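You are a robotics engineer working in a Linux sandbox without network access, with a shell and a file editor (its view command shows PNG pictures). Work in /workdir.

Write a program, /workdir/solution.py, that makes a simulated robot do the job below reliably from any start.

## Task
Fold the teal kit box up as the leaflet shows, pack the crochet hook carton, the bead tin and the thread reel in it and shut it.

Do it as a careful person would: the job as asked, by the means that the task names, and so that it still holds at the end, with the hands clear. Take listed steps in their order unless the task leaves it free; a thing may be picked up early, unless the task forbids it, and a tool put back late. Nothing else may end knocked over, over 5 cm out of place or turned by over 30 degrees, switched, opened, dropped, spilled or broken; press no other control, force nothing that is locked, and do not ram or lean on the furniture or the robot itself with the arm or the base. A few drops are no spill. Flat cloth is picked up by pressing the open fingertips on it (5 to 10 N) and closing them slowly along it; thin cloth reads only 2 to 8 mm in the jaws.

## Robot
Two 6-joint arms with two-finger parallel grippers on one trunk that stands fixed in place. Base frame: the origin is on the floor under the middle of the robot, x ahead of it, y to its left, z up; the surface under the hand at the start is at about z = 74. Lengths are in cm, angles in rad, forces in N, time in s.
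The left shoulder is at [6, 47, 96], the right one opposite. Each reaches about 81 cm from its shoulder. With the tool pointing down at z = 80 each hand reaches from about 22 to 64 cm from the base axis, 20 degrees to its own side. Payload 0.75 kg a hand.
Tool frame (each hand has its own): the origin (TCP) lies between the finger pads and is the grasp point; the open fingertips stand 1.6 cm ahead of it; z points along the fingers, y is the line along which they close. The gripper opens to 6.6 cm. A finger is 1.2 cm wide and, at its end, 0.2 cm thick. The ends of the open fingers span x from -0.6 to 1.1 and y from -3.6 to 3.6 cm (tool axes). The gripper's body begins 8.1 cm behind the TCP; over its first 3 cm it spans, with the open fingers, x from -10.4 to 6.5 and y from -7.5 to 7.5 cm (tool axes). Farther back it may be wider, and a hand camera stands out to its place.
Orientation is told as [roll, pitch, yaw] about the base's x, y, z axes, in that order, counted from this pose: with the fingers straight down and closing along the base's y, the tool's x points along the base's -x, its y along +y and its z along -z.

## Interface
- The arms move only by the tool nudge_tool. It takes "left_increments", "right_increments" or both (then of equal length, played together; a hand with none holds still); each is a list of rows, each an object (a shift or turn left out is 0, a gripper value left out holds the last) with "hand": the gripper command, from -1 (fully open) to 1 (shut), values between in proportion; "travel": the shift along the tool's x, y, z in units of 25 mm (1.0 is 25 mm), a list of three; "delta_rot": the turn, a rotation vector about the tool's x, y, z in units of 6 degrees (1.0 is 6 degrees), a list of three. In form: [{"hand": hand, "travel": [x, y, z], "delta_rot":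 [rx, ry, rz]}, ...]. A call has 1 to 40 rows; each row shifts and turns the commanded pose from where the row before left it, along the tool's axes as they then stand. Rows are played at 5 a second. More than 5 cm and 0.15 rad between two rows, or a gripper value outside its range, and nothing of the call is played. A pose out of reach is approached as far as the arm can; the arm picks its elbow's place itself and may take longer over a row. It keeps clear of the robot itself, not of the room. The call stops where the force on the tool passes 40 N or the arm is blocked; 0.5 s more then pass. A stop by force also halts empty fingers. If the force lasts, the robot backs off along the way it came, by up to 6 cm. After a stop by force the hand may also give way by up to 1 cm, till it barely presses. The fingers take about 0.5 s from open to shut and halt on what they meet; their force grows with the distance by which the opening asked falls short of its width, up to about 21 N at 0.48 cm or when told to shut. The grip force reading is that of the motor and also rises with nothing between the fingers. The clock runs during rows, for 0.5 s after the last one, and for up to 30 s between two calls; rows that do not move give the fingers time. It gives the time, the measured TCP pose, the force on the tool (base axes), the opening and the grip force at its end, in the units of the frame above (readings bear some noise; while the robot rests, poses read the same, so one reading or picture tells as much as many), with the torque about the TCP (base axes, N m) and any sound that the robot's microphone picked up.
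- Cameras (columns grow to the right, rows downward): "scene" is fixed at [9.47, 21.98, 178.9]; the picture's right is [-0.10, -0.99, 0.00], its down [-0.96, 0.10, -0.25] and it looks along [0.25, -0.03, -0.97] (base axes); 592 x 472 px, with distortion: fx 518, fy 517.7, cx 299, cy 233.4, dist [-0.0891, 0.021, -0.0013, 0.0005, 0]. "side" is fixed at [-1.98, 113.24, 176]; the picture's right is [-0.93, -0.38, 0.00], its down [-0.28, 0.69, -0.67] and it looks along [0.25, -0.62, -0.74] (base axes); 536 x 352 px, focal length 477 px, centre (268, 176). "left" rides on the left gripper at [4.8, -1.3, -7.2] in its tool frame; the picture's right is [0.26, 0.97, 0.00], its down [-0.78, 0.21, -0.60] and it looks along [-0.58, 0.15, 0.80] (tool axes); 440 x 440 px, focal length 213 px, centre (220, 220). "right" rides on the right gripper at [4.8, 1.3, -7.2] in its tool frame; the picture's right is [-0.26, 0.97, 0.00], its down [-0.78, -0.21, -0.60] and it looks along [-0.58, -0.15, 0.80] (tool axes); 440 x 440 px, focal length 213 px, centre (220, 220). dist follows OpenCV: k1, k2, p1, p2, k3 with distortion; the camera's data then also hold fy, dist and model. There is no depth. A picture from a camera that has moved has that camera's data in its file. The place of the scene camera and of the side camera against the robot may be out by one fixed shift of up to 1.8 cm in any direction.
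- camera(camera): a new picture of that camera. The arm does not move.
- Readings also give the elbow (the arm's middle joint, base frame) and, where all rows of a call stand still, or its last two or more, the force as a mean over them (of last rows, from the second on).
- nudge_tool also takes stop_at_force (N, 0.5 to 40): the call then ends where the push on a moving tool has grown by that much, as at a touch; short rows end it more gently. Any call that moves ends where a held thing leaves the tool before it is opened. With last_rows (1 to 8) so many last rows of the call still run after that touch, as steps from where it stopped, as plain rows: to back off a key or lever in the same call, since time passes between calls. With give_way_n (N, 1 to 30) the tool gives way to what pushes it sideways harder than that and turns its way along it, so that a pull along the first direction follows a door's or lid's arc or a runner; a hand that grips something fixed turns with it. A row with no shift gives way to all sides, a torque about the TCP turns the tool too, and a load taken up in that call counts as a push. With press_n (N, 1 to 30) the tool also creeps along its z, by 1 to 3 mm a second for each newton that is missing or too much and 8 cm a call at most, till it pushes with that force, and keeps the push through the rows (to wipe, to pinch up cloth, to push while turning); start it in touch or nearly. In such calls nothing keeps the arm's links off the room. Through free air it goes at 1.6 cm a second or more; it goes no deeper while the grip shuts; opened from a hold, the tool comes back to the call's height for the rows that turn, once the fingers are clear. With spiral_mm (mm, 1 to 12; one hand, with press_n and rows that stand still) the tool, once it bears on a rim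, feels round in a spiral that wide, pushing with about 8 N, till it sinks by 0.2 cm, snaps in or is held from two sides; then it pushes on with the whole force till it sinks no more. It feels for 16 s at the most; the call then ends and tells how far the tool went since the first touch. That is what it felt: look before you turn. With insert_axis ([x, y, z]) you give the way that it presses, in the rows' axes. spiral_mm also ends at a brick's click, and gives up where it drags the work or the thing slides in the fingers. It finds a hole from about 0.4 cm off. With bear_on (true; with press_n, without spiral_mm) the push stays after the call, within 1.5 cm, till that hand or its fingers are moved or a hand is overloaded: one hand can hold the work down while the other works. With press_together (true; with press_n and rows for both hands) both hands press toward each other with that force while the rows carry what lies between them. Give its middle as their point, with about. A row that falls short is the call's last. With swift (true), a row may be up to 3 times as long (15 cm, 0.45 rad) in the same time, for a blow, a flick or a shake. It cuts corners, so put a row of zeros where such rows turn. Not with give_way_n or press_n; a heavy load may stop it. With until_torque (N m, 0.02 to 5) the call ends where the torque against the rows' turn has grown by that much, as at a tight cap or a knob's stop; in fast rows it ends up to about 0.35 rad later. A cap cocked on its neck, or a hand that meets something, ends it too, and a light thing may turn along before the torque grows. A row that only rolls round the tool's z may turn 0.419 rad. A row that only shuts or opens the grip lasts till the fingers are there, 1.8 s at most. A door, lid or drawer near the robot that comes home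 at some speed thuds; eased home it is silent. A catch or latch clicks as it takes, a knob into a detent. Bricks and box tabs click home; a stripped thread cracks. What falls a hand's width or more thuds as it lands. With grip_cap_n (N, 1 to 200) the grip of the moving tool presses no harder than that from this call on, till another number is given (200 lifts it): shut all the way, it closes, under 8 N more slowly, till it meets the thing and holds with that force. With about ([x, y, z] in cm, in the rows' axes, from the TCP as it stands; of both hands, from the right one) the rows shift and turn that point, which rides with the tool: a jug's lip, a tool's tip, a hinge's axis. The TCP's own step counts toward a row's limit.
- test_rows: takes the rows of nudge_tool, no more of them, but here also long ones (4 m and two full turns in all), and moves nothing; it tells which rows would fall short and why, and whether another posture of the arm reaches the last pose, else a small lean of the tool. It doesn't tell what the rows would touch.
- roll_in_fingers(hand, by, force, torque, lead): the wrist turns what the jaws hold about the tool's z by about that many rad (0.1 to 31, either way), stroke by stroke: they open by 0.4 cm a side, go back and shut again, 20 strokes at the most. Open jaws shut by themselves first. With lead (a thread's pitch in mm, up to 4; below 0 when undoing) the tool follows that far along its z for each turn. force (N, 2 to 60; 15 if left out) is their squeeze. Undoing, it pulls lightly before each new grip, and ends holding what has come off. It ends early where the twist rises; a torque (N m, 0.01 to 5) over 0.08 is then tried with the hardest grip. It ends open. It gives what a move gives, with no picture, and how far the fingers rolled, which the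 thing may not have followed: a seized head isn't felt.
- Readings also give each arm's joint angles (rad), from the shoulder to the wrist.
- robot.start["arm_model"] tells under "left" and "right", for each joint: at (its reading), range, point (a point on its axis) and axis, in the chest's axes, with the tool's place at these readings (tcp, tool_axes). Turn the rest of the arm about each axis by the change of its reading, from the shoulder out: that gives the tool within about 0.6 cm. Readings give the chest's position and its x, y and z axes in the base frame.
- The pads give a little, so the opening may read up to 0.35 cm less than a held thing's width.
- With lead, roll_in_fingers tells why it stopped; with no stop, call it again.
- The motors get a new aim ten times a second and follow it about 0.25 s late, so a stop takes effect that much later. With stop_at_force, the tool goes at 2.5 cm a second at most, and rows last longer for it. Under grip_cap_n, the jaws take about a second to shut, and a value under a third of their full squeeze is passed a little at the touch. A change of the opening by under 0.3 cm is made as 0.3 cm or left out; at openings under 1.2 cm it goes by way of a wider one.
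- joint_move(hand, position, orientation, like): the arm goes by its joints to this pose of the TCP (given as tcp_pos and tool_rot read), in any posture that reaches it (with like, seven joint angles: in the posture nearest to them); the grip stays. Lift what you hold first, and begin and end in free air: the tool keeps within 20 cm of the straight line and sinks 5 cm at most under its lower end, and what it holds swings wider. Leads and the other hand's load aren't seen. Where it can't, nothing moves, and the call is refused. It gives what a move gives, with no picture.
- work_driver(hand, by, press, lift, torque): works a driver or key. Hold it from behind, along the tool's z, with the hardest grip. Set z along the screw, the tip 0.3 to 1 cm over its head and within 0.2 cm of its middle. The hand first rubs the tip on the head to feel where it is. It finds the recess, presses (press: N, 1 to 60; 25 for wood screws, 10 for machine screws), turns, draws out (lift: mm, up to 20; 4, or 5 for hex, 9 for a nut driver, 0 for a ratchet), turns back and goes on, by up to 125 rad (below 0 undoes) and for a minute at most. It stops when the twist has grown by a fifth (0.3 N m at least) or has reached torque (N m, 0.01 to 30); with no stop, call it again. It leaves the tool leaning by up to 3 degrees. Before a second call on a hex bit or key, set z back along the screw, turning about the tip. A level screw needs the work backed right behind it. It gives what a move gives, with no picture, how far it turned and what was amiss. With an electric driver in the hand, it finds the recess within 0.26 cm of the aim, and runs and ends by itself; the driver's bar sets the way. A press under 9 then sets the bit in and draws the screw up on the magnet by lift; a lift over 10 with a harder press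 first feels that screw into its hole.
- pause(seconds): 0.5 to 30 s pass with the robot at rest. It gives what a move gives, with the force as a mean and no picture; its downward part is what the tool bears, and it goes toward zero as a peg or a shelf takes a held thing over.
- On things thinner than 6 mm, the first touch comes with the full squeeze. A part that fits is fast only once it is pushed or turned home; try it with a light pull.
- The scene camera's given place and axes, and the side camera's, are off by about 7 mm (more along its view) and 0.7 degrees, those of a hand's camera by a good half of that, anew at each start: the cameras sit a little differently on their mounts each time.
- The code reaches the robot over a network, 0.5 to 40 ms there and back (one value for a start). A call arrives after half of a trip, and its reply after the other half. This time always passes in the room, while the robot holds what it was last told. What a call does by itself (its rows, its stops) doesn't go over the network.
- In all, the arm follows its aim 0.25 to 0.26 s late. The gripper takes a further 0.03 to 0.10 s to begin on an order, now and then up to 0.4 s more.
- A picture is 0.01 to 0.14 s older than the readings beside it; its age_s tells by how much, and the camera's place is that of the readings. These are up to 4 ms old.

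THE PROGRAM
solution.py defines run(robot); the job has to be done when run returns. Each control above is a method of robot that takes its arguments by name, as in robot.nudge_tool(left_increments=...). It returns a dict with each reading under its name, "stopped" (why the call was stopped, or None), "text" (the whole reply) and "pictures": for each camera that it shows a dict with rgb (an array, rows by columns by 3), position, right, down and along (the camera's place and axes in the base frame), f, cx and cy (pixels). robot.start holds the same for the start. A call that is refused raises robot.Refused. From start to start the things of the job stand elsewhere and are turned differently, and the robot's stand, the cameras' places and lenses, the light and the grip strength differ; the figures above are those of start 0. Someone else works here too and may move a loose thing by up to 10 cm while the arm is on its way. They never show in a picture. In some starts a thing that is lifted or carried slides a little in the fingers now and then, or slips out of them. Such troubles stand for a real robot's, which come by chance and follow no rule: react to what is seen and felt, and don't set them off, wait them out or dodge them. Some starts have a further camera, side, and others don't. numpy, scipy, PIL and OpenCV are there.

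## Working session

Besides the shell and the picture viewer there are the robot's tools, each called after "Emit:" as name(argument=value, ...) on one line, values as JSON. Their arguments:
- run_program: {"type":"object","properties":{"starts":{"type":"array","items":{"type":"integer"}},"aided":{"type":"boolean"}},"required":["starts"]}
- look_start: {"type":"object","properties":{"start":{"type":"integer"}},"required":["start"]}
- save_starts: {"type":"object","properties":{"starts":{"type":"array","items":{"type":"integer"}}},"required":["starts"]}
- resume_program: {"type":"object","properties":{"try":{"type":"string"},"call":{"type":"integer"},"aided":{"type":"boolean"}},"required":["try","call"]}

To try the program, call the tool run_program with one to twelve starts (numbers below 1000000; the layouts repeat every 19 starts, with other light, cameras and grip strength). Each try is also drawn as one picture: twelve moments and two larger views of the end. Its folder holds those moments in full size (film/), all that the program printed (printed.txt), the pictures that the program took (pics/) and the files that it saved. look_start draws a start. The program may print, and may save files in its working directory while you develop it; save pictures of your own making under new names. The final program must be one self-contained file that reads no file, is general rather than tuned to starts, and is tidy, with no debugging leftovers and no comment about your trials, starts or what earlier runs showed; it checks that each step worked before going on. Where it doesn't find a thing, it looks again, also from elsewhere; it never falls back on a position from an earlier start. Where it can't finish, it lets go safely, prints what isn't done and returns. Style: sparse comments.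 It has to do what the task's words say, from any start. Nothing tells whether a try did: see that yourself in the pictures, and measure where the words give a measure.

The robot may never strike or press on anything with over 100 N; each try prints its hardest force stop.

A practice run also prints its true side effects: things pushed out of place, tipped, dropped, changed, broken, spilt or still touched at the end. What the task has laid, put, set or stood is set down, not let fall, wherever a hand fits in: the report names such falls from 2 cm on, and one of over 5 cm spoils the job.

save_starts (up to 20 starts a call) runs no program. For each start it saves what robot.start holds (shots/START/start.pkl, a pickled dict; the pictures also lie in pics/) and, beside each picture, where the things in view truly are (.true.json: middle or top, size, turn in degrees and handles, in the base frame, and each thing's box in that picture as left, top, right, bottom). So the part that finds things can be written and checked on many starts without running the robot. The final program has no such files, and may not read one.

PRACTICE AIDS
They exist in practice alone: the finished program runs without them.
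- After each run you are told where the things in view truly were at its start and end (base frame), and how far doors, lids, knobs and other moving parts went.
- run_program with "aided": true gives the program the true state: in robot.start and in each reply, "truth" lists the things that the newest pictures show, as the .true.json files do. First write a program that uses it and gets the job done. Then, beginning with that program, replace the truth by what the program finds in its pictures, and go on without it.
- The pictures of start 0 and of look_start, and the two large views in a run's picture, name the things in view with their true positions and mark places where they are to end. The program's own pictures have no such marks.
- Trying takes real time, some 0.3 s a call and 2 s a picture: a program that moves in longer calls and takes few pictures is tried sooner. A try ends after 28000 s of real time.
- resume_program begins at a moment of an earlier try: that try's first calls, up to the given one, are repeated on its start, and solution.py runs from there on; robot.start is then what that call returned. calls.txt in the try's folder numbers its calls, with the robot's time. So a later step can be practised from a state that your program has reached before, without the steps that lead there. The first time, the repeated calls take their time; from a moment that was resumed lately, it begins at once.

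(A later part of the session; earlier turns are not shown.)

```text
truly, parts that move: teal kit box left front ear turns from 90 (shut) to 0 (open) degrees: -0 at the start, -57.2 to 159.5 on the way, 89.6 at the end; teal kit box left side turns from 90 (shut) to 0 (open) degrees: -0 at the start, -0 to 156.5 on the way, 89.7 at the end; teal kit box front wall turns from 90 (shut) to 0 (open) degrees: -0 at the start, -0.2 to 90.6 on the way, 89.5 at the end; teal kit box wall top turns from 90 (shut) to 0 (open) degrees: -0 at the start, -0.1 to 96.4 on the way, 94.8 at the end; teal kit box inner wall turns from 90 (shut) to 0 (open) degrees: -0 at the start, -0.5 to 135.8 on the way, 84.4 at the end; teal kit box left back ear turns from 90 (shut) to 0 (open) degrees: 0 at the start, -57.1 to 92 on the way, 89.3 at the end; teal kit box right front ear turns from 90 (shut) to 0 (open) degrees: -0 at the start, -54.1 to 160.6 on the way, 89.6 at the end; teal kit box back wall turns from 90 (shut) to 0 (open) degrees: -0 at the start, -9.3 to 90.5 on the way, 82.6 at the end
Stopped, as the lid does not stay shut. Not done: shut the lid.
0@0 1@36 2@75 3@185 4@238 5@250 6@290 7@319 8@335 9@472 10@506 11@531 12@575 calls 710 2141s
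44 carry: the carton did not stay in the grip
fw=90 t=95 iw=84 bw=83 l=55 fl=71 ns=90 nw=93 nfe=90 nbe=89 fs=90 fw=91 ffe=90 fbe=90 box [41.4, 1.8, 74.1] -4.0 t0

start 55: the program ran to its end; ended at 1042 s after 570 calls; force stops 1, the hardest at 42 N; side effects: none; picture: runs/064_start55/film.png
truly, at the start (base frame, cm): teal kit box middle [32.4, 20.2, 74.1], turned 14.0 degrees; crochet hook carton middle [41.7, -21.4, 74.8], turned 16.0 degrees; teal kit box inside top [32.4, 20.4, 74.2], turned 14.0 degrees; bead tin middle [31.1, -11.0, 74.9], turned -107.0 degrees; thread reel middle [39.8, -3.4, 74.9], turned -62.0 degrees; teal kit box inner wall middle [36.5, 3.7, 74.1], turned to -0.0 degrees (shut 90.0, open 0.0); teal kit box wall top middle [35.8, 6.5, 74.1], turned to -0.0 degrees (shut 90.0, open 0.0); teal kit box front wall middle [35.1, 9.4, 74.1], turned to -0.0 degrees (shut 90.0, open 0.0); teal kit box left front ear middle [24.2, 6.7, 74.1], turned to -0.0 degrees (shut 90.0, open 0.0); teal kit box left side middle [21.4, 17.5, 74.1], turned to -0.0 degrees (shut 90.0, open 0.0); teal kit box right side middle [43.4, 23.0, 74.1], turned to -0.0 degrees (shut 90.0, open 0.0); teal kit box right front ear middle [46.0, 12.2, 74.1], turned to -0.0 degrees (shut 90.0, open 0.0); teal kit box back wall middle [29.7, 31.1, 74.1], turned to -0.0 degrees (shut 90.0, open 0.0); teal kit box left back ear middle [18.8, 28.3, 74.1], turned to 0.0 degrees (shut 90.0, open 0.0); teal kit box right back ear middle [40.6, 33.7, 74.1], turned to 0.0 degrees (shut 90.0, open 0.0); teal kit box lid middle [27.1, 41.5, 74.1], turned to -0.0 degrees (shut 90.0, open 0.0)
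truly, at the end (base frame, cm): teal kit box middle [38.4, -0.8, 74.1], turned 1.0 degrees; crochet hook carton middle [38.4, 2.3, 75.0], turned 1.0 degrees; teal kit box inside top [38.4, -0.7, 74.2], turned 1.0 degrees; bead tin middle [34.9, -3.2, 75.1], turned -130.0 degrees; thread reel middle [42.2, -3.2, 75.1], turned -105.0 degrees; teal kit box wall top middle [38.6, -9.1, 79.5], turned to 94.8 degrees (shut 90.0, open 0.0); teal kit box left front ear middle [32.9, -9.2, 76.8], turned to 89.6 degrees (shut 90.0, open 0.0); cone seat middle [40.0, -78.0, 75.1], turned -90.0 degrees; teal kit box front wall middle [38.6, -9.3, 76.8], turned to 89.5 degrees (shut 90.0, open 0.0); teal kit box inner wall middle [38.6, -8.8, 76.8], turned to 84.4 degrees (shut 90.0, open 0.0); teal kit box left back ear middle [32.6, 7.3, 76.8], turned to 89.5 degrees (shut 90.0, open 0.0); teal kit box lid flap middle [38.6, -8.5, 77.0], turned to 86.9 degrees (shut 90.0, open 0.0); teal kit box back wall middle [38.3, 7.7, 76.8], turned to 87.8 degrees (shut 90.0, open 0.0); teal kit box right front ear middle [44.3, -9.0, 76.8], turned to 89.6 degrees (shut 90.0, open 0.0)
truly, parts that move: teal kit box inner wall turns from 90 (shut) to 0 (open) degrees: -0 at the start, -0.2 to 128 on the way, 84.4 at the end; teal kit box wall top turns from 90 (shut) to 0 (open) degrees: -0 at the start, -0.1 to 96.4 on the way, 94.8 at the end; teal kit box front wall turns from 90 (shut) to 0 (open) degrees: -0 at the start, -0.2 to 90.6 on the way, 89.5 at the end; teal kit box left front ear turns from 90 (shut) to 0 (open) degrees: -0 at the start, -51.3 to 160.9 on the way, 89.6 at the end; teal kit box left side turns from 90 (shut) to 0 (open) degrees: -0 at the start, -0 to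 155.6 on the way, 89.8 at the end; teal kit box right side turns from 90 (shut) to 0 (open) degrees: -0 at the start, -0 to 150.1 on the way, 89.7 at the end; teal kit box right front ear turns from 90 (shut) to 0 (open) degrees: -0 at the start, -27.7 to 157.7 on the way, 89.6 at the end; teal kit box back wall turns from 90 (shut) to 0 (open) degrees: -0 at the start, -11.9 to 90.5 on the way, 87.8 at the end
0@0 1@37 2@65 3@181 4@208 5@211 6@250 7@279 8@295 9@410 10@475 11@492 12@536 calls 570 1714s

fw=90 t=95 iw=84 bw=88 l=93 fl=87 ns=90 nw=94 nfe=90 nbe=90 fs=90 fw=93 ffe=90 fbe=90 box [38.4, -0.8, 74.1] 1.0 t0

start 56: the program ran to its end; ended at 1125 s after 677 calls; force stops 1, the hardest at 40 N; side effects: none; picture: runs/064_start56/film.png
truly, at the start (base frame, cm): teal kit box middle [39.8, 16.4, 74.1], turned -24.0 degrees; crochet hook carton middle [32.7, -15.6, 74.8], turned 10.0 degrees; teal kit box inside top [39.8, 16.5, 74.2], turned -24.0 degrees; bead tin middle [30.2, -4.6, 74.9], turned -109.0 degrees; thread reel middle [43.8, -11.7, 74.9], turned -85.0 degrees; teal kit box inner wall middle [32.9, 0.9, 74.1], turned to -0.0 degrees (shut 90.0, open 0.0); teal kit box right front ear middle [45.6, 1.6, 74.1], turned to -0.0 degrees (shut 90.0, open 0.0); teal kit box wall top middle [34.1, 3.5, 74.1], turned to -0.0 degrees (shut 90.0, open 0.0); teal kit box front wall middle [35.2, 6.2, 74.1], turned to -0.0 degrees (shut 90.0, open 0.0); teal kit box left side middle [29.5, 21.0, 74.1], turned to -0.0 degrees (shut 90.0, open 0.0); teal kit box left front ear middle [25.0, 10.8, 74.1], turned to -0.0 degrees (shut 90.0, open 0.0); teal kit box left back ear middle [34.0, 31.1, 74.1], turned to 0.0 degrees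 (shut 90.0, open 0.0); teal kit box back wall middle [44.3, 26.6, 74.1], turned to -0.0 degrees (shut 90.0, open 0.0); teal kit box right side middle [50.1, 11.8, 74.1], turned to -0.0 degrees (shut 90.0, open 0.0); teal kit box right back ear middle [54.6, 22.0, 74.1], turned to 0.0 degrees (shut 90.0, open 0.0); teal kit box left lid wing middle [39.4, 41.0, 74.1], turned to 0.0 degrees (shut 90.0, open 0.0)
truly, at the end (base frame, cm): teal kit box middle [38.6, 0.0, 74.1], turned 0.0 degrees; crochet hook carton middle [38.6, 3.3, 75.0], turned 1.0 degrees; teal kit box inside top [38.6, 0.2, 74.2], turned 0.0 degrees; bead tin middle [35.1, -2.1, 75.1], turned -132.0 degrees; thread reel middle [42.8, -2.0, 75.1], turned -131.0 degrees; small bead cup middle [44.0, -68.5, 75.3], turned -90.0 degrees; cone seat middle [40.0, -78.0, 75.1], turned -90.0 degrees; teal kit box wall top middle [38.7, -8.2, 79.5], turned to 94.9 degrees (shut 90.0, open 0.0); lime thread cone middle [49.0, -77.0, 79.9], turned -90.0 degrees; teal kit box left back ear middle [32.8, 8.3, 76.8], turned to 89.5 degrees (shut 90.0, open 0.0); teal kit box left front ear middle [33.0, -8.2, 76.8], turned to 89.6 degrees (shut 90.0, open 0.0); teal kit box back wall middle [38.6, 8.6, 76.8], turned to 88.4 degrees (shut 90.0, open 0.0); teal kit box front wall middle [38.7, -8.4, 76.8], turned to 89.5 degrees (shut 90.0, open 0.0); teal kit box inner wall middle [38.7, -7.9, 76.8], turned to 84.3 degrees (shut 90.0, open 0.0); teal kit box lid flap middle [38.7, -7.6, 76.6], turned to 86.2 degrees (shut 90.0, open 0.0); teal kit box right back ear middle [44.3, 8.3, 76.8], turned to 89.5 degrees (shut 90.0, open 0.0)
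truly, parts that move: teal kit box inner wall turns from 90 (shut) to 0 (open) degrees: -0 at the start, -0.2 to 137.1 on the way, 84.3 at the end; teal kit box right front ear turns from 90 (shut) to 0 (open) degrees: -0 at the start, -43.6 to 158.7 on the way, 89.6 at the end; teal kit box wall top turns from 90 (shut) to 0 (open) degrees: -0 at the start, -0.4 to 96.7 on the way, 94.9 at the end; teal kit box front wall turns from 90 (shut) to 0 (open) degrees: -0 at the start, -0.2 to 90.6 on the way, 89.5 at the end; teal kit box left side turns from 90 (shut) to 0 (open) degrees: -0 at the start, -0 to 148.6 on the way, 89.8 at the end; teal kit box left front ear turns from 90 (shut) to 0 (open) degrees: -0 at the start, -27.6 to 162.4 on the way, 89.6 at the end; teal kit box left back ear turns from 90 (shut) to 0 (open) degrees: 0 at the start, -27.5 to 93.1 on the way, 89.5 at the end; teal kit box back wall turns from 90 (shut) to 0 (open) degrees: -0 at the start, -11.2 to 90.5 on the way, 88.4 at the end
0@0 1@36 2@64 3@175 4@211 5@214 6@246 7@275 8@291 9@502 10@574 11@599 12@643 calls 677 1859s

fw=90 t=95 iw=84 bw=88 l=94 fl=86 ns=90 nw=94 nfe=90 nbe=90 fs=90 fw=91 ffe=90 fbe=90 box [38.6, 0.0, 74.1] 0.0 t0

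start 42: the program ran to its end; ended at 1095 s after 628 calls; force stops 1, the hardest at 40 N; side effects: none; picture: runs/064_start42/film.png
truly, at the start (base frame, cm): teal kit box middle [43.5, 23.8, 74.1], turned -20.0 degrees; crochet hook carton middle [39.6, -14.7, 74.8], turned 4.0 degrees; teal kit box inside top [43.6, 23.9, 74.2], turned -20.0 degrees; bead tin middle [33.0, -0.7, 74.9], turned -108.0 degrees; thread reel middle [46.8, -2.3, 74.9], turned -85.0 degrees; teal kit box inner wall middle [37.8, 7.8, 74.1], turned to -0.0 degrees (shut 90.0, open 0.0); teal kit box front wall middle [39.7, 13.3, 74.1], turned to -0.0 degrees (shut 90.0, open 0.0); teal kit box left front ear middle [29.1, 17.2, 74.1], turned to -0.0 degrees (shut 90.0, open 0.0); teal kit box left side middle [32.9, 27.7, 74.1], turned to -0.0 degrees (shut 90.0, open 0.0); teal kit box wall top middle [38.7, 10.6, 74.1], turned to -0.0 degrees (shut 90.0, open 0.0); teal kit box right front ear middle [50.3, 9.5, 74.1], turned to -0.0 degrees (shut 90.0, open 0.0); teal kit box right side middle [54.2, 20.0, 74.1], turned to -0.0 degrees (shut 90.0, open 0.0); teal kit box left back ear middle [36.7, 38.1, 74.1], turned to 0.0 degrees (shut 90.0, open 0.0); teal kit box back wall middle [47.3, 34.3, 74.1], turned to -0.0 degrees (shut 90.0, open 0.0); teal kit box right back ear middle [57.9, 30.4, 74.1], turned to 0.0 degrees (shut 90.0, open 0.0); teal kit box lid middle [51.0, 44.5, 74.1], turned to 0.0 degrees (shut 90.0, open 0.0)
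truly, at the end (base frame, cm): teal kit box middle [38.7, 0.2, 74.1], turned -2.0 degrees; crochet hook carton middle [39.0, 3.3, 75.0], turned -1.0 degrees; teal kit box inside top [38.7, 0.3, 74.2], turned -2.0 degrees; bead tin middle [35.1, -2.0, 75.1], turned -132.0 degrees; thread reel middle [42.8, -2.6, 75.1], turned -156.0 degrees; small bead cup middle [49.0, -63.5, 75.3], turned -90.0 degrees; cone seat middle [45.0, -73.0, 75.1], turned -90.0 degrees; teal kit box wall top middle [38.5, -8.1, 79.5], turned to 95.4 degrees (shut 90.0, open 0.0); teal kit box left front ear middle [32.8, -7.9, 76.8], turned to 89.6 degrees (shut 90.0, open 0.0); lime thread cone middle [54.0, -72.0, 79.9], turned -90.0 degrees; teal kit box left back ear middle [33.2, 8.6, 76.8], turned to 89.5 degrees (shut 90.0, open 0.0); teal kit box front wall middle [38.5, -8.3, 76.8], turned to 89.5 degrees (shut 90.0, open 0.0); teal kit box back wall middle [39.0, 8.7, 76.8], turned to 87.9 degrees (shut 90.0, open 0.0); teal kit box inner wall middle [38.5, -7.8, 76.8], turned to 83.8 degrees (shut 90.0, open 0.0); teal kit box lid flap middle [38.5, -7.5, 76.6], turned to 85.8 degrees (shut 90.0, open 0.0); teal kit box right front ear middle [44.2, -8.2, 76.8], turned to 89.6 degrees (shut 90.0, open 0.0)
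truly, parts that move: teal kit box inner wall turns from 90 (shut) to 0 (open) degrees: -0 at the start, -0.1 to 126.3 on the way, 83.8 at the end; teal kit box front wall turns from 90 (shut) to 0 (open) degrees: -0 at the start, -0.2 to 90.6 on the way, 89.5 at the end; teal kit box left front ear turns from 90 (shut) to 0 (open) degrees: -0 at the start, -50.5 to 157 on the way, 89.6 at the end; teal kit box left side turns from 90 (shut) to 0 (open) degrees: -0 at the start, -0 to 155.8 on the way, 89.8 at the end; teal kit box wall top turns from 90 (shut) to 0 (open) degrees: -0 at the start, -0.1 to 96.8 on the way, 95.4 at the end; teal kit box right front ear turns from 90 (shut) to 0 (open) degrees: -0 at the start, -58.1 to 159.9 on the way, 89.6 at the end; teal kit box right side turns from 90 (shut) to 0 (open) degrees: -0 at the start, -0 to 156.6 on the way, 90.4 at the end; teal kit box left back ear turns from 90 (shut) to 0 (open) degrees: 0 at the start, -50.4 to 90.1 on the way, 89.5 at the end
0@0 1@37 2@65 3@218 4@256 5@268 6@300 7@329 8@345 9@479 10@525 11@550 12@594 calls 628 1742s

fw=90 t=95 iw=84 bw=88 l=94 fl=86 ns=90 nw=92 nfe=90 nbe=90 fs=90 fw=92 ffe=90 fbe=90 box [38.7, 0.2, 74.1] -2.0 t0

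start 44: the program ran to its end; ended at 986 s after 566 calls; force stops 2, the hardest at 40 N; side effects: none; picture: runs/064_start44/film.png
truly, at the start (base frame, cm): teal kit box middle [38.8, 19.3, 74.1], turned -35.0 degrees; crochet hook carton middle [39.6, -18.6, 74.8], turned -3.0 degrees; teal kit box inside top [38.8, 19.4, 74.2], turned -35.0 degrees; bead tin middle [29.3, -2.3, 74.9], turned -103.0 degrees; thread reel middle [38.6, -4.8, 74.9], turned -60.0 degrees; teal kit box back wall middle [45.2, 28.4, 74.1], turned to -0.0 degrees (shut 90.0, open 0.0); teal kit box left back ear middle [35.9, 34.8, 74.1], turned to 0.0 degrees (shut 90.0, open 0.0); teal kit box lid middle [51.3, 37.3, 74.1], turned to 0.0 degrees (shut 90.0, open 0.0); teal kit box left lid wing middle [43.0, 43.5, 74.1], turned to 0.0 degrees (shut 90.0, open 0.0); teal kit box right back ear middle [54.4, 21.9, 74.1], turned to 0.0 degrees (shut 90.0, open 0.0); teal kit box right lid wing middle [60.1, 31.7, 74.1], turned to 0.0 degrees (shut 90.0, open 0.0); teal kit box left side middle [29.5, 25.7, 74.1], turned to -0.0 degrees (shut 90.0, open 0.0); teal kit box lid flap middle [57.3, 45.8, 74.1], turned to 0.0 degrees (shut 90.0, open 0.0); teal kit box right front ear middle [41.7, 3.7, 74.1], turned to -0.0 degrees (shut 90.0, open 0.0); teal kit box inner wall middle [29.1, 5.3, 74.1], turned to -0.0 degrees (shut 90.0, open 0.0); teal kit box right side middle [48.1, 12.8, 74.1], turned to -0.0 degrees (shut 90.0, open 0.0)
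truly, at the end (base frame, cm): teal kit box middle [37.9, -0.6, 74.1], turned 1.0 degrees; crochet hook carton middle [37.6, 2.7, 75.0], turned 1.0 degrees; teal kit box inside top [37.9, -0.5, 74.2], turned 1.0 degrees; bead tin middle [34.2, -3.0, 75.1], turned -170.0 degrees; thread reel middle [41.2, -2.7, 75.1], turned -103.0 degrees; small bead cup middle [49.0, -68.5, 75.3], turned -90.0 degrees; teal kit box wall top middle [38.0, -8.9, 79.5], turned to 94.8 degrees (shut 90.0, open 0.0); teal kit box left front ear middle [32.3, -8.9, 76.8], turned to 89.6 degrees (shut 90.0, open 0.0); teal kit box left back ear middle [32.1, 7.6, 76.8], turned to 89.5 degrees (shut 90.0, open 0.0); teal kit box front wall middle [38.0, -9.1, 76.8], turned to 89.5 degrees (shut 90.0, open 0.0); teal kit box back wall middle [37.8, 7.9, 76.8], turned to 88.1 degrees (shut 90.0, open 0.0); teal kit box inner wall middle [38.0, -8.6, 76.8], turned to 84.4 degrees (shut 90.0, open 0.0); cone seat middle [45.0, -78.0, 75.1], turned -90.0 degrees; teal kit box lid flap middle [38.0, -8.2, 76.6], turned to 85.9 degrees (shut 90.0, open 0.0); teal kit box right front ear middle [43.7, -8.8, 76.8], turned to 89.6 degrees (shut 90.0, open 0.0); lime thread cone middle [54.0, -77.0, 79.9], turned -90.0 degrees
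truly, parts that move: teal kit box back wall turns from 90 (shut) to 0 (open) degrees: -0 at the start, -11 to 90.5 on the way, 88.1 at the end; teal kit box left back ear turns from 90 (shut) to 0 (open) degrees: 0 at the start, -51.6 to 92.5 on the way, 89.5 at the end; teal kit box lid turns from 90 (shut) to 0 (open) degrees: 0 at the start, -0.2 to 94.3 on the way, 94 at the end; teal kit box left lid wing turns from 90 (shut) to 0 (open) degrees: 0 at the start, 0 to 159.1 on the way, 91.9 at the end; teal kit box right back ear turns from 90 (shut) to 0 (open) degrees: 0 at the start, -45.6 to 91 on the way, 89.5 at the end; teal kit box right lid wing turns from 90 (shut) to 0 (open) degrees: 0 at the start, 0 to 159.1 on the way, 91.6 at the end; teal kit box left side turns from 90 (shut) to 0 (open) degrees: -0 at the start, -0 to 155.1 on the way, 89.8 at the end; teal kit box lid flap turns from 90 (shut) to 0 (open) degrees: 0 at the start, 0 to 133.7 on the way, 85.9 at the end
0@0 1@34 2@62 3@172 4@205 5@208 6@247 7@278 8@294 9@417 10@471 11@488 12@532 calls 566 1667s

fw=90 t=95 iw=84 bw=88 l=94 fl=86 ns=90 nw=92 nfe=90 nbe=90 fs=90 fw=92 ffe=90 fbe=90 box [37.9, -0.6, 74.1] 1.0 t0

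start 57: the program ran to its end; ended at 1085 s after 602 calls; force stops 4, the hardest at 40 N; side effects: none; picture: runs/064_start57/film.png
truly, at the start (base frame, cm): teal kit box middle [35.4, 33.7, 74.1], turned 17.0 degrees; crochet hook carton middle [38.2, -11.5, 74.8], turned -20.0 degrees; teal kit box inside top [35.3, 33.8, 74.2], turned 17.0 degrees; bead tin middle [29.8, -0.2, 74.9], turned -77.0 degrees; thread reel middle [52.9, 10.4, 74.9], turned -125.0 degrees; teal kit box back wall middle [32.0, 44.4, 74.1], turned to -0.0 degrees (shut 90.0, open 0.0); teal kit box left side middle [24.6, 30.3, 74.1], turned to -0.0 degrees (shut 90.0, open 0.0); teal kit box left back ear middle [21.3, 40.9, 74.1], turned to 0.0 degrees (shut 90.0, open 0.0); teal kit box front wall middle [38.7, 23.0, 74.1], turned to -0.0 degrees (shut 90.0, open 0.0); teal kit box right side middle [46.2, 37.1, 74.1], turned to -0.0 degrees (shut 90.0, open 0.0); teal kit box inner wall middle [40.4, 17.5, 74.1], turned to -0.0 degrees (shut 90.0, open 0.0); teal kit box left front ear middle [27.9, 19.7, 74.1], turned to -0.0 degrees (shut 90.0, open 0.0); teal kit box right back ear middle [42.8, 47.7, 74.1], turned to 0.0 degrees (shut 90.0, open 0.0); teal kit box wall top middle [39.6, 20.2, 74.1], turned to -0.0 degrees (shut 90.0, open 0.0); teal kit box right front ear middle [49.4, 26.4, 74.1], turned to -0.0 degrees (shut 90.0, open 0.0); teal kit box lid middle [28.8, 54.7, 74.1], turned to 0.0 degrees (shut 90.0, open 0.0)
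truly, at the end (base frame, cm): teal kit box middle [38.7, -0.6, 74.1], turned -3.0 degrees; crochet hook carton middle [38.5, 2.5, 75.0], turned -3.0 degrees; teal kit box inside top [38.7, -0.4, 74.2], turned -3.0 degrees; bead tin middle [34.9, -2.7, 75.1], turned -101.0 degrees; thread reel middle [42.1, -3.0, 75.1], turned 143.0 degrees; small bead cup middle [44.0, -58.5, 75.3], turned -90.0 degrees; cone seat middle [40.0, -68.0, 75.1], turned -90.0 degrees; lime thread cone middle [49.0, -67.0, 79.9], turned -90.0 degrees; kit box leaflet middle [65.4, 41.2, 87.3], turned -90.0 degrees; cone seat middle [40.0, -77.0, 75.1], turned -90.0 degrees; teal kit box wall top middle [38.3, -8.8, 79.5], turned to 95.2 degrees (shut 90.0, open 0.0); violet thread cone middle [49.0, -77.0, 79.9], turned -90.0 degrees; teal kit box left front ear middle [32.6, -8.5, 76.8], turned to 89.6 degrees (shut 90.0, open 0.0); teal kit box left back ear middle [33.4, 8.0, 76.8], turned to 89.5 degrees (shut 90.0, open 0.0); teal kit box front wall middle [38.3, -9.0, 76.8], turned to 89.5 degrees (shut 90.0, open 0.0); teal kit box inner wall middle [38.3, -8.5, 76.8], turned to 84.0 degrees (shut 90.0, open 0.0)
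truly, parts that move: teal kit box back wall turns from 90 (shut) to 0 (open) degrees: -0 at the start, -15.2 to 90.5 on the way, 87.9 at the end; teal kit box left side turns from 90 (shut) to 0 (open) degrees: -0 at the start, -0 to 152.7 on the way, 89.8 at the end; teal kit box left back ear turns from 90 (shut) to 0 (open) degrees: 0 at the start, -39 to 92.5 on the way, 89.5 at the end; teal kit box front wall turns from 90 (shut) to 0 (open) degrees: -0 at the start, -0.2 to 90.6 on the way, 89.5 at the end; teal kit box right side turns from 90 (shut) to 0 (open) degrees: -0 at the start, -0 to 160.1 on the way, 90.1 at the end; teal kit box inner wall turns from 90 (shut) to 0 (open) degrees: -0 at the start, -0.1 to 135.7 on the way, 84 at the end; teal kit box left front ear turns from 90 (shut) to 0 (open) degrees: -0 at the start, -39.1 to 158.6 on the way, 89.6 at the end; teal kit box right back ear turns from 90 (shut) to 0 (open) degrees: 0 at the start, -67.6 to 90.8 on the way, 89.5 at the end
0@0 1@35 2@74 3@190 4@219 5@231 6@263 7@318 8@334 9@437 10@499 11@524 12@568 calls 602 1798s

fw=90 t=95 iw=84 bw=88 l=94 fl=86 ns=90 nw=91 nfe=90 nbe=90 fs=90 fw=92 ffe=90 fbe=90 box [38.7, -0.6, 74.1] -3.0 t0

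start 58: the program ran to its end; ended at 962 s after 552 calls; force stops 3, the hardest at 42 N; side effects: none; picture: runs/064_start58/film.png
truly, at the start (base frame, cm): teal kit box middle [35.8, 16.9, 74.1], turned 11.0 degrees; crochet hook carton middle [33.2, -21.2, 74.8], turned -4.0 degrees; teal kit box inside top [35.8, 17.0, 74.2], turned 11.0 degrees; bead tin middle [35.0, -11.1, 74.9], turned -81.0 degrees; thread reel middle [45.2, -8.0, 74.9], turned -93.0 degrees; teal kit box inner wall middle [39.0, 0.2, 74.1], turned to -0.0 degrees (shut 90.0, open 0.0); teal kit box wall top middle [38.4, 3.0, 74.1], turned to -0.0 degrees (shut 90.0, open 0.0); teal kit box left side middle [24.7, 14.8, 74.1], turned to -0.0 degrees (shut 90.0, open 0.0); teal kit box front wall middle [37.9, 5.9, 74.1], turned to -0.0 degrees (shut 90.0, open 0.0); teal kit box left front ear middle [26.8, 3.8, 74.1], turned to -0.0 degrees (shut 90.0, open 0.0); teal kit box back wall middle [33.7, 27.9, 74.1], turned to -0.0 degrees (shut 90.0, open 0.0); teal kit box right side middle [46.9, 19.0, 74.1], turned to -0.0 degrees (shut 90.0, open 0.0); teal kit box left back ear middle [22.7, 25.7, 74.1], turned to 0.0 degrees (shut 90.0, open 0.0); teal kit box right front ear middle [49.0, 8.0, 74.1], turned to -0.0 degrees (shut 90.0, open 0.0); teal kit box right back ear middle [44.8, 29.9, 74.1], turned to 0.0 degrees (shut 90.0, open 0.0); teal kit box lid middle [31.7, 38.5, 74.1], turned to 0.0 degrees (shut 90.0, open 0.0)
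truly, at the end (base frame, cm): teal kit box middle [38.6, -0.1, 74.1], turned 0.0 degrees; crochet hook carton middle [38.6, 3.2, 75.0], turned -1.0 degrees; teal kit box inside top [38.6, 0.0, 74.2], turned 0.0 degrees; bead tin middle [35.2, -2.3, 75.1], turned -104.0 degrees; thread reel middle [42.3, -2.2, 75.1], turned -143.0 degrees; small bead cup middle [44.0, -68.5, 75.3], turned -90.0 degrees; teal kit box wall top middle [38.6, -8.4, 79.5], turned to 94.8 degrees (shut 90.0, open 0.0); cone seat middle [40.0, -78.0, 75.1], turned -90.0 degrees; teal kit box left front ear middle [32.9, -8.4, 76.8], turned to 89.6 degrees (shut 90.0, open 0.0); teal kit box left back ear middle [33.0, 8.1, 76.8], turned to 89.5 degrees (shut 90.0, open 0.0); teal kit box front wall middle [38.6, -8.6, 76.8], turned to 89.5 degrees (shut 90.0, open 0.0); teal kit box back wall middle [38.7, 8.4, 76.8], turned to 87.9 degrees (shut 90.0, open 0.0); teal kit box inner wall middle [38.6, -8.1, 76.8], turned to 84.4 degrees (shut 90.0, open 0.0); teal kit box lid flap middle [38.6, -7.8, 76.7], turned to 85.9 degrees (shut 90.0, open 0.0); teal kit box right front ear middle [44.3, -8.4, 76.8], turned to 89.6 degrees (shut 90.0, open 0.0); teal kit box right back ear middle [44.4, 8.1, 76.8], turned to 89.5 degrees (shut 90.0, open 0.0)
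truly, parts that move: teal kit box inner wall turns from 90 (shut) to 0 (open) degrees: -0 at the start, -0.1 to 140.5 on the way, 84.4 at the end; teal kit box wall top turns from 90 (shut) to 0 (open) degrees: -0 at the start, -0.1 to 96.3 on the way, 94.8 at the end; teal kit box left side turns from 90 (shut) to 0 (open) degrees: -0 at the start, -0 to 159.3 on the way, 89.9 at the end; teal kit box front wall turns from 90 (shut) to 0 (open) degrees: -0 at the start, -0.2 to 90.6 on the way, 89.5 at the end; teal kit box left front ear turns from 90 (shut) to 0 (open) degrees: -0 at the start, -65 to 157.3 on the way, 89.6 at the end; teal kit box back wall turns from 90 (shut) to 0 (open) degrees: -0 at the start, -7.7 to 90.5 on the way, 87.9 at the end; teal kit box right side turns from 90 (shut) to 0 (open) degrees: -0 at the start, -0 to 157 on the way, 89.8 at the end; teal kit box left back ear turns from 90 (shut) to 0 (open) degrees: 0 at the start, -64.9 to 90.8 on the way, 89.5 at the end
0@0 1@35 2@63 3@180 4@230 5@242 6@282 7@310 8@326 9@416 10@449 11@474 12@518 calls 552 1544s

fw=90 t=95 iw=84 bw=88 l=94 fl=86 ns=90 nw=95 nfe=90 nbe=90 fs=90 fw=94 ffe=90 fbe=90 box [38.6, -0.1, 74.1] 0.0 t0

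start 59: the program ran to its end; ended at 1404 s after 727 calls; force stops 3, the hardest at 40 N; side effects: none; picture: runs/064_start59/film.png
truly, at the start (base frame, cm): teal kit box middle [46.5, 6.9, 74.1], turned -5.0 degrees; crochet hook carton middle [48.7, -27.4, 74.8], turned 29.0 degrees; teal kit box inside top [46.5, 7.0, 74.2], turned -5.0 degrees; bead tin middle [43.2, -17.1, 74.9], turned -57.0 degrees; thread reel middle [59.7, -13.8, 74.9], turned -64.0 degrees; teal kit box left side middle [35.2, 7.9, 74.1], turned to -0.0 degrees (shut 90.0, open 0.0); teal kit box left front ear middle [34.3, -3.2, 74.1], turned to -0.0 degrees (shut 90.0, open 0.0); teal kit box left back ear middle [36.2, 18.9, 74.1], turned to 0.0 degrees (shut 90.0, open 0.0); teal kit box inner wall middle [45.1, -10.0, 74.1], turned to -0.0 degrees (shut 90.0, open 0.0); teal kit box wall top middle [45.3, -7.2, 74.1], turned to -0.0 degrees (shut 90.0, open 0.0); teal kit box front wall middle [45.6, -4.2, 74.1], turned to -0.0 degrees (shut 90.0, open 0.0); teal kit box back wall middle [47.5, 18.0, 74.1], turned to -0.0 degrees (shut 90.0, open 0.0); teal kit box left lid wing middle [38.1, 30.0, 74.1], turned to 0.0 degrees (shut 90.0, open 0.0); teal kit box right front ear middle [56.8, -5.2, 74.1], turned to -0.0 degrees (shut 90.0, open 0.0); teal kit box lid middle [48.4, 28.8, 74.1], turned to 0.0 degrees (shut 90.0, open 0.0); teal kit box right side middle [57.8, 5.9, 74.1], turned to -0.0 degrees (shut 90.0, open 0.0)
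truly, at the end (base frame, cm): teal kit box middle [46.9, -10.9, 74.1], turned 13.0 degrees; crochet hook carton middle [45.8, -7.1, 75.0], turned 11.0 degrees; teal kit box inside top [46.9, -10.8, 74.2], turned 13.0 degrees; bead tin middle [43.5, -13.3, 75.1], turned -45.0 degrees; thread reel middle [50.7, -12.0, 75.1], turned -73.0 degrees; teal kit box left front ear middle [43.2, -20.2, 76.8], turned to 89.6 degrees (shut 90.0, open 0.0); teal kit box wall top middle [48.8, -19.0, 79.5], turned to 94.9 degrees (shut 90.0, open 0.0); teal kit box front wall middle [48.8, -19.2, 76.8], turned to 89.5 degrees (shut 90.0, open 0.0); teal kit box inner wall middle [48.7, -18.7, 76.8], turned to 84.3 degrees (shut 90.0, open 0.0); teal kit box left side middle [38.5, -12.8, 76.8], turned to 89.7 degrees (shut 90.0, open 0.0); teal kit box right front ear middle [54.3, -17.7, 76.8], turned to 89.6 degrees (shut 90.0, open 0.0); teal kit box left lid wing middle [36.8, -3.5, 86.5], turned to 93.1 degrees (shut 90.0, open 0.0)
truly, parts that move: teal kit box left side turns from 90 (shut) to 0 (open) degrees: -0 at the start, -0 to 155.1 on the way, 89.7 at the end; teal kit box left front ear turns from 90 (shut) to 0 (open) degrees: -0 at the start, -49.9 to 158.8 on the way, 89.6 at the end; teal kit box left back ear turns from 90 (shut) to 0 (open) degrees: 0 at the start, -49.8 to 91.5 on the way, 89.8 at the end; teal kit box inner wall turns from 90 (shut) to 0 (open) degrees: -0 at the start, -0.4 to 130.4 on the way, 84.3 at the end; teal kit box wall top turns from 90 (shut) to 0 (open) degrees: -0 at the start, -0.1 to 96.8 on the way, 94.9 at the end; teal kit box front wall turns from 90 (shut) to 0 (open) degrees: -0 at the start, -0.2 to 90.6 on the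 way, 89.5 at the end; teal kit box back wall turns from 90 (shut) to 0 (open) degrees: -0 at the start, -13.8 to 90.5 on the way, 49 at the end; teal kit box left lid wing turns from 90 (shut) to 0 (open) degrees: 0 at the start, 0 to 158 on the way, 93.1 at the end
Stopped, as the box does not look as it should. Not done: shut the lid.
0@0 1@36 2@64 3@196 4@241 5@244 6@275 7@304 8@320 9@441 10@485 11@511 12@555 calls 727 2430s
725 press_lid: the box does not look as it should
fw=90 t=95 iw=84 bw=49 l=44 fl=70 ns=90 nw=93 nfe=90 nbe=90 fs=90 fw=88 ffe=90 fbe=89 box [46.9, -10.9, 74.1] 13.0 t0

start 60: the program ran to its end; ended at 1062 s after 580 calls; force stops 1, the hardest at 40 N; side effects: none; picture: runs/064_start60/film.png
truly, at the start (base frame, cm): teal kit box middle [38.4, 22.2, 74.1], turned 19.0 degrees; crochet hook carton middle [36.2, -20.3, 74.8], turned -15.0 degrees; teal kit box inside top [38.4, 22.3, 74.2], turned 19.0 degrees; bead tin middle [29.8, -10.9, 74.9], turned -96.0 degrees; thread reel middle [38.3, -8.7, 74.9], turned -57.0 degrees; teal kit box left front ear middle [31.5, 7.9, 74.1], turned to -0.0 degrees (shut 90.0, open 0.0); teal kit box left side middle [27.7, 18.4, 74.1], turned to -0.0 degrees (shut 90.0, open 0.0); teal kit box front wall middle [42.1, 11.6, 74.1], turned to -0.0 degrees (shut 90.0, open 0.0); teal kit box inner wall middle [44.1, 6.1, 74.1], turned to -0.0 degrees (shut 90.0, open 0.0); teal kit box wall top middle [43.1, 8.9, 74.1], turned to -0.0 degrees (shut 90.0, open 0.0); teal kit box left back ear middle [24.1, 28.9, 74.1], turned to 0.0 degrees (shut 90.0, open 0.0); teal kit box back wall middle [34.7, 32.7, 74.1], turned to -0.0 degrees (shut 90.0, open 0.0); teal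 kit box right front ear middle [52.7, 15.4, 74.1], turned to -0.0 degrees (shut 90.0, open 0.0); teal kit box right side middle [49.1, 25.9, 74.1], turned to -0.0 degrees (shut 90.0, open 0.0); teal kit box left lid wing middle [21.2, 39.8, 74.1], turned to 0.0 degrees (shut 90.0, open 0.0)
truly, at the end (base frame, cm): teal kit box middle [40.3, -1.0, 74.1], turned 3.0 degrees; crochet hook carton middle [40.1, 2.4, 75.0], turned 3.0 degrees; teal kit box inside top [40.3, -0.9, 74.2], turned 3.0 degrees; bead tin middle [36.6, -3.6, 75.1], turned -128.0 degrees; thread reel middle [44.3, -2.9, 75.1], turned -83.0 degrees; small bead cup middle [44.0, -68.5, 75.3], turned -90.0 degrees; teal kit box left front ear middle [35.0, -9.5, 76.8], turned to 89.6 degrees (shut 90.0, open 0.0); teal kit box wall top middle [40.7, -9.3, 79.5], turned to 94.8 degrees (shut 90.0, open 0.0); cone seat middle [40.0, -78.0, 75.1], turned -90.0 degrees; lime thread cone middle [49.0, -77.0, 79.9], turned -90.0 degrees; teal kit box front wall middle [40.7, -9.5, 76.8], turned to 89.5 degrees (shut 90.0, open 0.0); teal kit box inner wall middle [40.7, -9.0, 76.8], turned to 84.4 degrees (shut 90.0, open 0.0); teal kit box left back ear middle [34.2, 6.9, 76.8], turned to 89.5 degrees (shut 90.0, open 0.0); teal kit box lid flap middle [40.7, -8.6, 76.7], turned to 86.1 degrees (shut 90.0, open 0.0); teal kit box back wall middle [39.9, 7.5, 76.8], turned to 87.9 degrees (shut 90.0, open 0.0)
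truly, parts that move: teal kit box left front ear turns from 90 (shut) to 0 (open) degrees: -0 at the start, -54.2 to 160.7 on the way, 89.6 at the end; teal kit box left side turns from 90 (shut) to 0 (open) degrees: -0 at the start, -0 to 156.3 on the way, 89.8 at the end; teal kit box front wall turns from 90 (shut) to 0 (open) degrees: -0 at the start, -0.2 to 90.6 on the way, 89.5 at the end; teal kit box inner wall turns from 90 (shut) to 0 (open) degrees: -0 at the start, -0.1 to 133.3 on the way, 84.4 at the end; teal kit box wall top turns from 90 (shut) to 0 (open) degrees: -0 at the start, -0.1 to 96.5 on the way, 94.8 at the end; teal kit box left back ear turns from 90 (shut) to 0 (open) degrees: 0 at the start, -54.2 to 93.7 on the way, 89.5 at the end; teal kit box back wall turns from 90 (shut) to 0 (open) degrees: -0 at the start, -9 to 90.5 on the way, 87.9 at the end; teal kit box right front ear turns from 90 (shut) to 0 (open) degrees: -0 at the start, -55.4 to 158.1 on the way, 89.6 at the end
0@0 1@37 2@65 3@191 4@230 5@233 6@273 7@302 8@318 9@453 10@485 11@502 12@546 calls 580 1795s

fw=90 t=95 iw=84 bw=88 l=94 fl=86 ns=90 nw=91 nfe=90 nbe=90 fs=90 fw=91 ffe=90 fbe=90 box [40.3, -1.0, 74.1] 3.0 t0

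start 67: the program ran to its end; ended at 1191 s after 679 calls; force stops 2, the hardest at 40 N; side effects: none; picture: runs/064_start67/film.png
truly, at the start (base frame, cm): teal kit box middle [47.3, 21.6, 74.1], turned 9.0 degrees; crochet hook carton middle [46.5, -18.3, 74.8], turned -16.0 degrees; teal kit box inside top [47.3, 21.7, 74.2], turned 9.0 degrees; bead tin middle [31.2, -8.3, 74.9], turned -99.0 degrees; thread reel middle [49.9, -4.6, 74.9], turned -127.0 degrees; teal kit box left side middle [36.1, 19.8, 74.1], turned to -0.0 degrees (shut 90.0, open 0.0); teal kit box left front ear middle [37.9, 8.8, 74.1], turned to -0.0 degrees (shut 90.0, open 0.0); teal kit box inner wall middle [50.0, 4.8, 74.1], turned to -0.0 degrees (shut 90.0, open 0.0); teal kit box left back ear middle [34.4, 30.8, 74.1], turned to 0.0 degrees (shut 90.0, open 0.0); teal kit box wall top middle [49.5, 7.7, 74.1], turned to -0.0 degrees (shut 90.0, open 0.0); teal kit box front wall middle [49.1, 10.6, 74.1], turned to -0.0 degrees (shut 90.0, open 0.0); teal kit box back wall middle [45.5, 32.6, 74.1], turned to -0.0 degrees (shut 90.0, open 0.0); teal kit box left lid wing middle [33.5, 42.0, 74.1], turned to 0.0 degrees (shut 90.0, open 0.0); teal kit box right side middle [58.5, 23.4, 74.1], turned to -0.0 degrees (shut 90.0, open 0.0); teal kit box lid middle [43.8, 43.3, 74.1], turned to 0.0 degrees (shut 90.0, open 0.0); teal kit box right front ear middle [60.2, 12.4, 74.1], turned to -0.0 degrees (shut 90.0, open 0.0)
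truly, at the end (base frame, cm): teal kit box middle [41.0, -0.3, 74.1], turned -5.0 degrees; crochet hook carton middle [41.3, 2.7, 75.0], turned -6.0 degrees; teal kit box inside top [41.0, -0.2, 74.2], turned -5.0 degrees; bead tin middle [37.0, -2.5, 75.1], turned -151.0 degrees; thread reel middle [44.6, -3.4, 75.1], turned -179.0 degrees; small bead cup middle [44.0, -68.5, 75.3], turned -90.0 degrees; teal kit box left lid wing middle [33.7, 8.8, 86.3], turned to 91.9 degrees (shut 90.0, open 0.0); teal kit box lid middle [42.0, 10.2, 86.3], turned to 48.6 degrees (shut 90.0, open 0.0); teal kit box lid flap middle [41.7, 6.7, 94.6], turned to 72.4 degrees (shut 90.0, open 0.0); cone seat middle [40.0, -78.0, 75.1], turned -90.0 degrees; teal kit box wall top middle [40.2, -8.6, 79.5], turned to 94.9 degrees (shut 90.0, open 0.0); teal kit box left back ear middle [36.1, 8.4, 76.8], turned to 89.1 degrees (shut 90.0, open 0.0); teal kit box left front ear middle [34.6, -8.0, 76.8], turned to 89.6 degrees (shut 90.0, open 0.0); teal kit box back wall middle [42.0, 9.8, 76.2], turned to 50.5 degrees (shut 90.0, open 0.0); teal kit box front wall middle [40.2, -8.8, 76.8], turned to 89.5 degrees (shut 90.0, open 0.0); teal kit box inner wall middle [40.3, -8.3, 76.8], turned to 84.3 degrees (shut 90.0, open 0.0)
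truly, parts that move: teal kit box left side turns from 90 (shut) to 0 (open) degrees: -0 at the start, -0 to 152.2 on the way, 89.8 at the end; teal kit box left front ear turns from 90 (shut) to 0 (open) degrees: -0 at the start, -41.6 to 159.8 on the way, 89.6 at the end; teal kit box inner wall turns from 90 (shut) to 0 (open) degrees: -0 at the start, -0.2 to 141.9 on the way, 84.3 at the end; teal kit box left back ear turns from 90 (shut) to 0 (open) degrees: 0 at the start, -41.5 to 94.1 on the way, 89.1 at the end; teal kit box wall top turns from 90 (shut) to 0 (open) degrees: -0 at the start, -0.1 to 96.5 on the way, 94.9 at the end; teal kit box front wall turns from 90 (shut) to 0 (open) degrees: -0 at the start, -0.2 to 90.6 on the way, 89.5 at the end; teal kit box back wall turns from 90 (shut) to 0 (open) degrees: -0 at the start, -15.2 to 90.5 on the way, 50.5 at the end; teal kit box left lid wing turns from 90 (shut) to 0 (open) degrees: 0 at the start, 0 to 159.4 on the way, 91.9 at the end
Stopped, as the lid does not stay shut. Not done: shut the lid.
0@0 1@35 2@63 3@181 4@232 5@244 6@276 7@305 8@321 9@424 10@483 11@500 12@544 calls 679 1985s

fw=90 t=95 iw=84 bw=50 l=49 fl=72 ns=90 nw=92 nfe=90 nbe=89 fs=91 fw=92 ffe=90 fbe=90 box [41.0, -0.3, 74.1] -5.0 t0
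```

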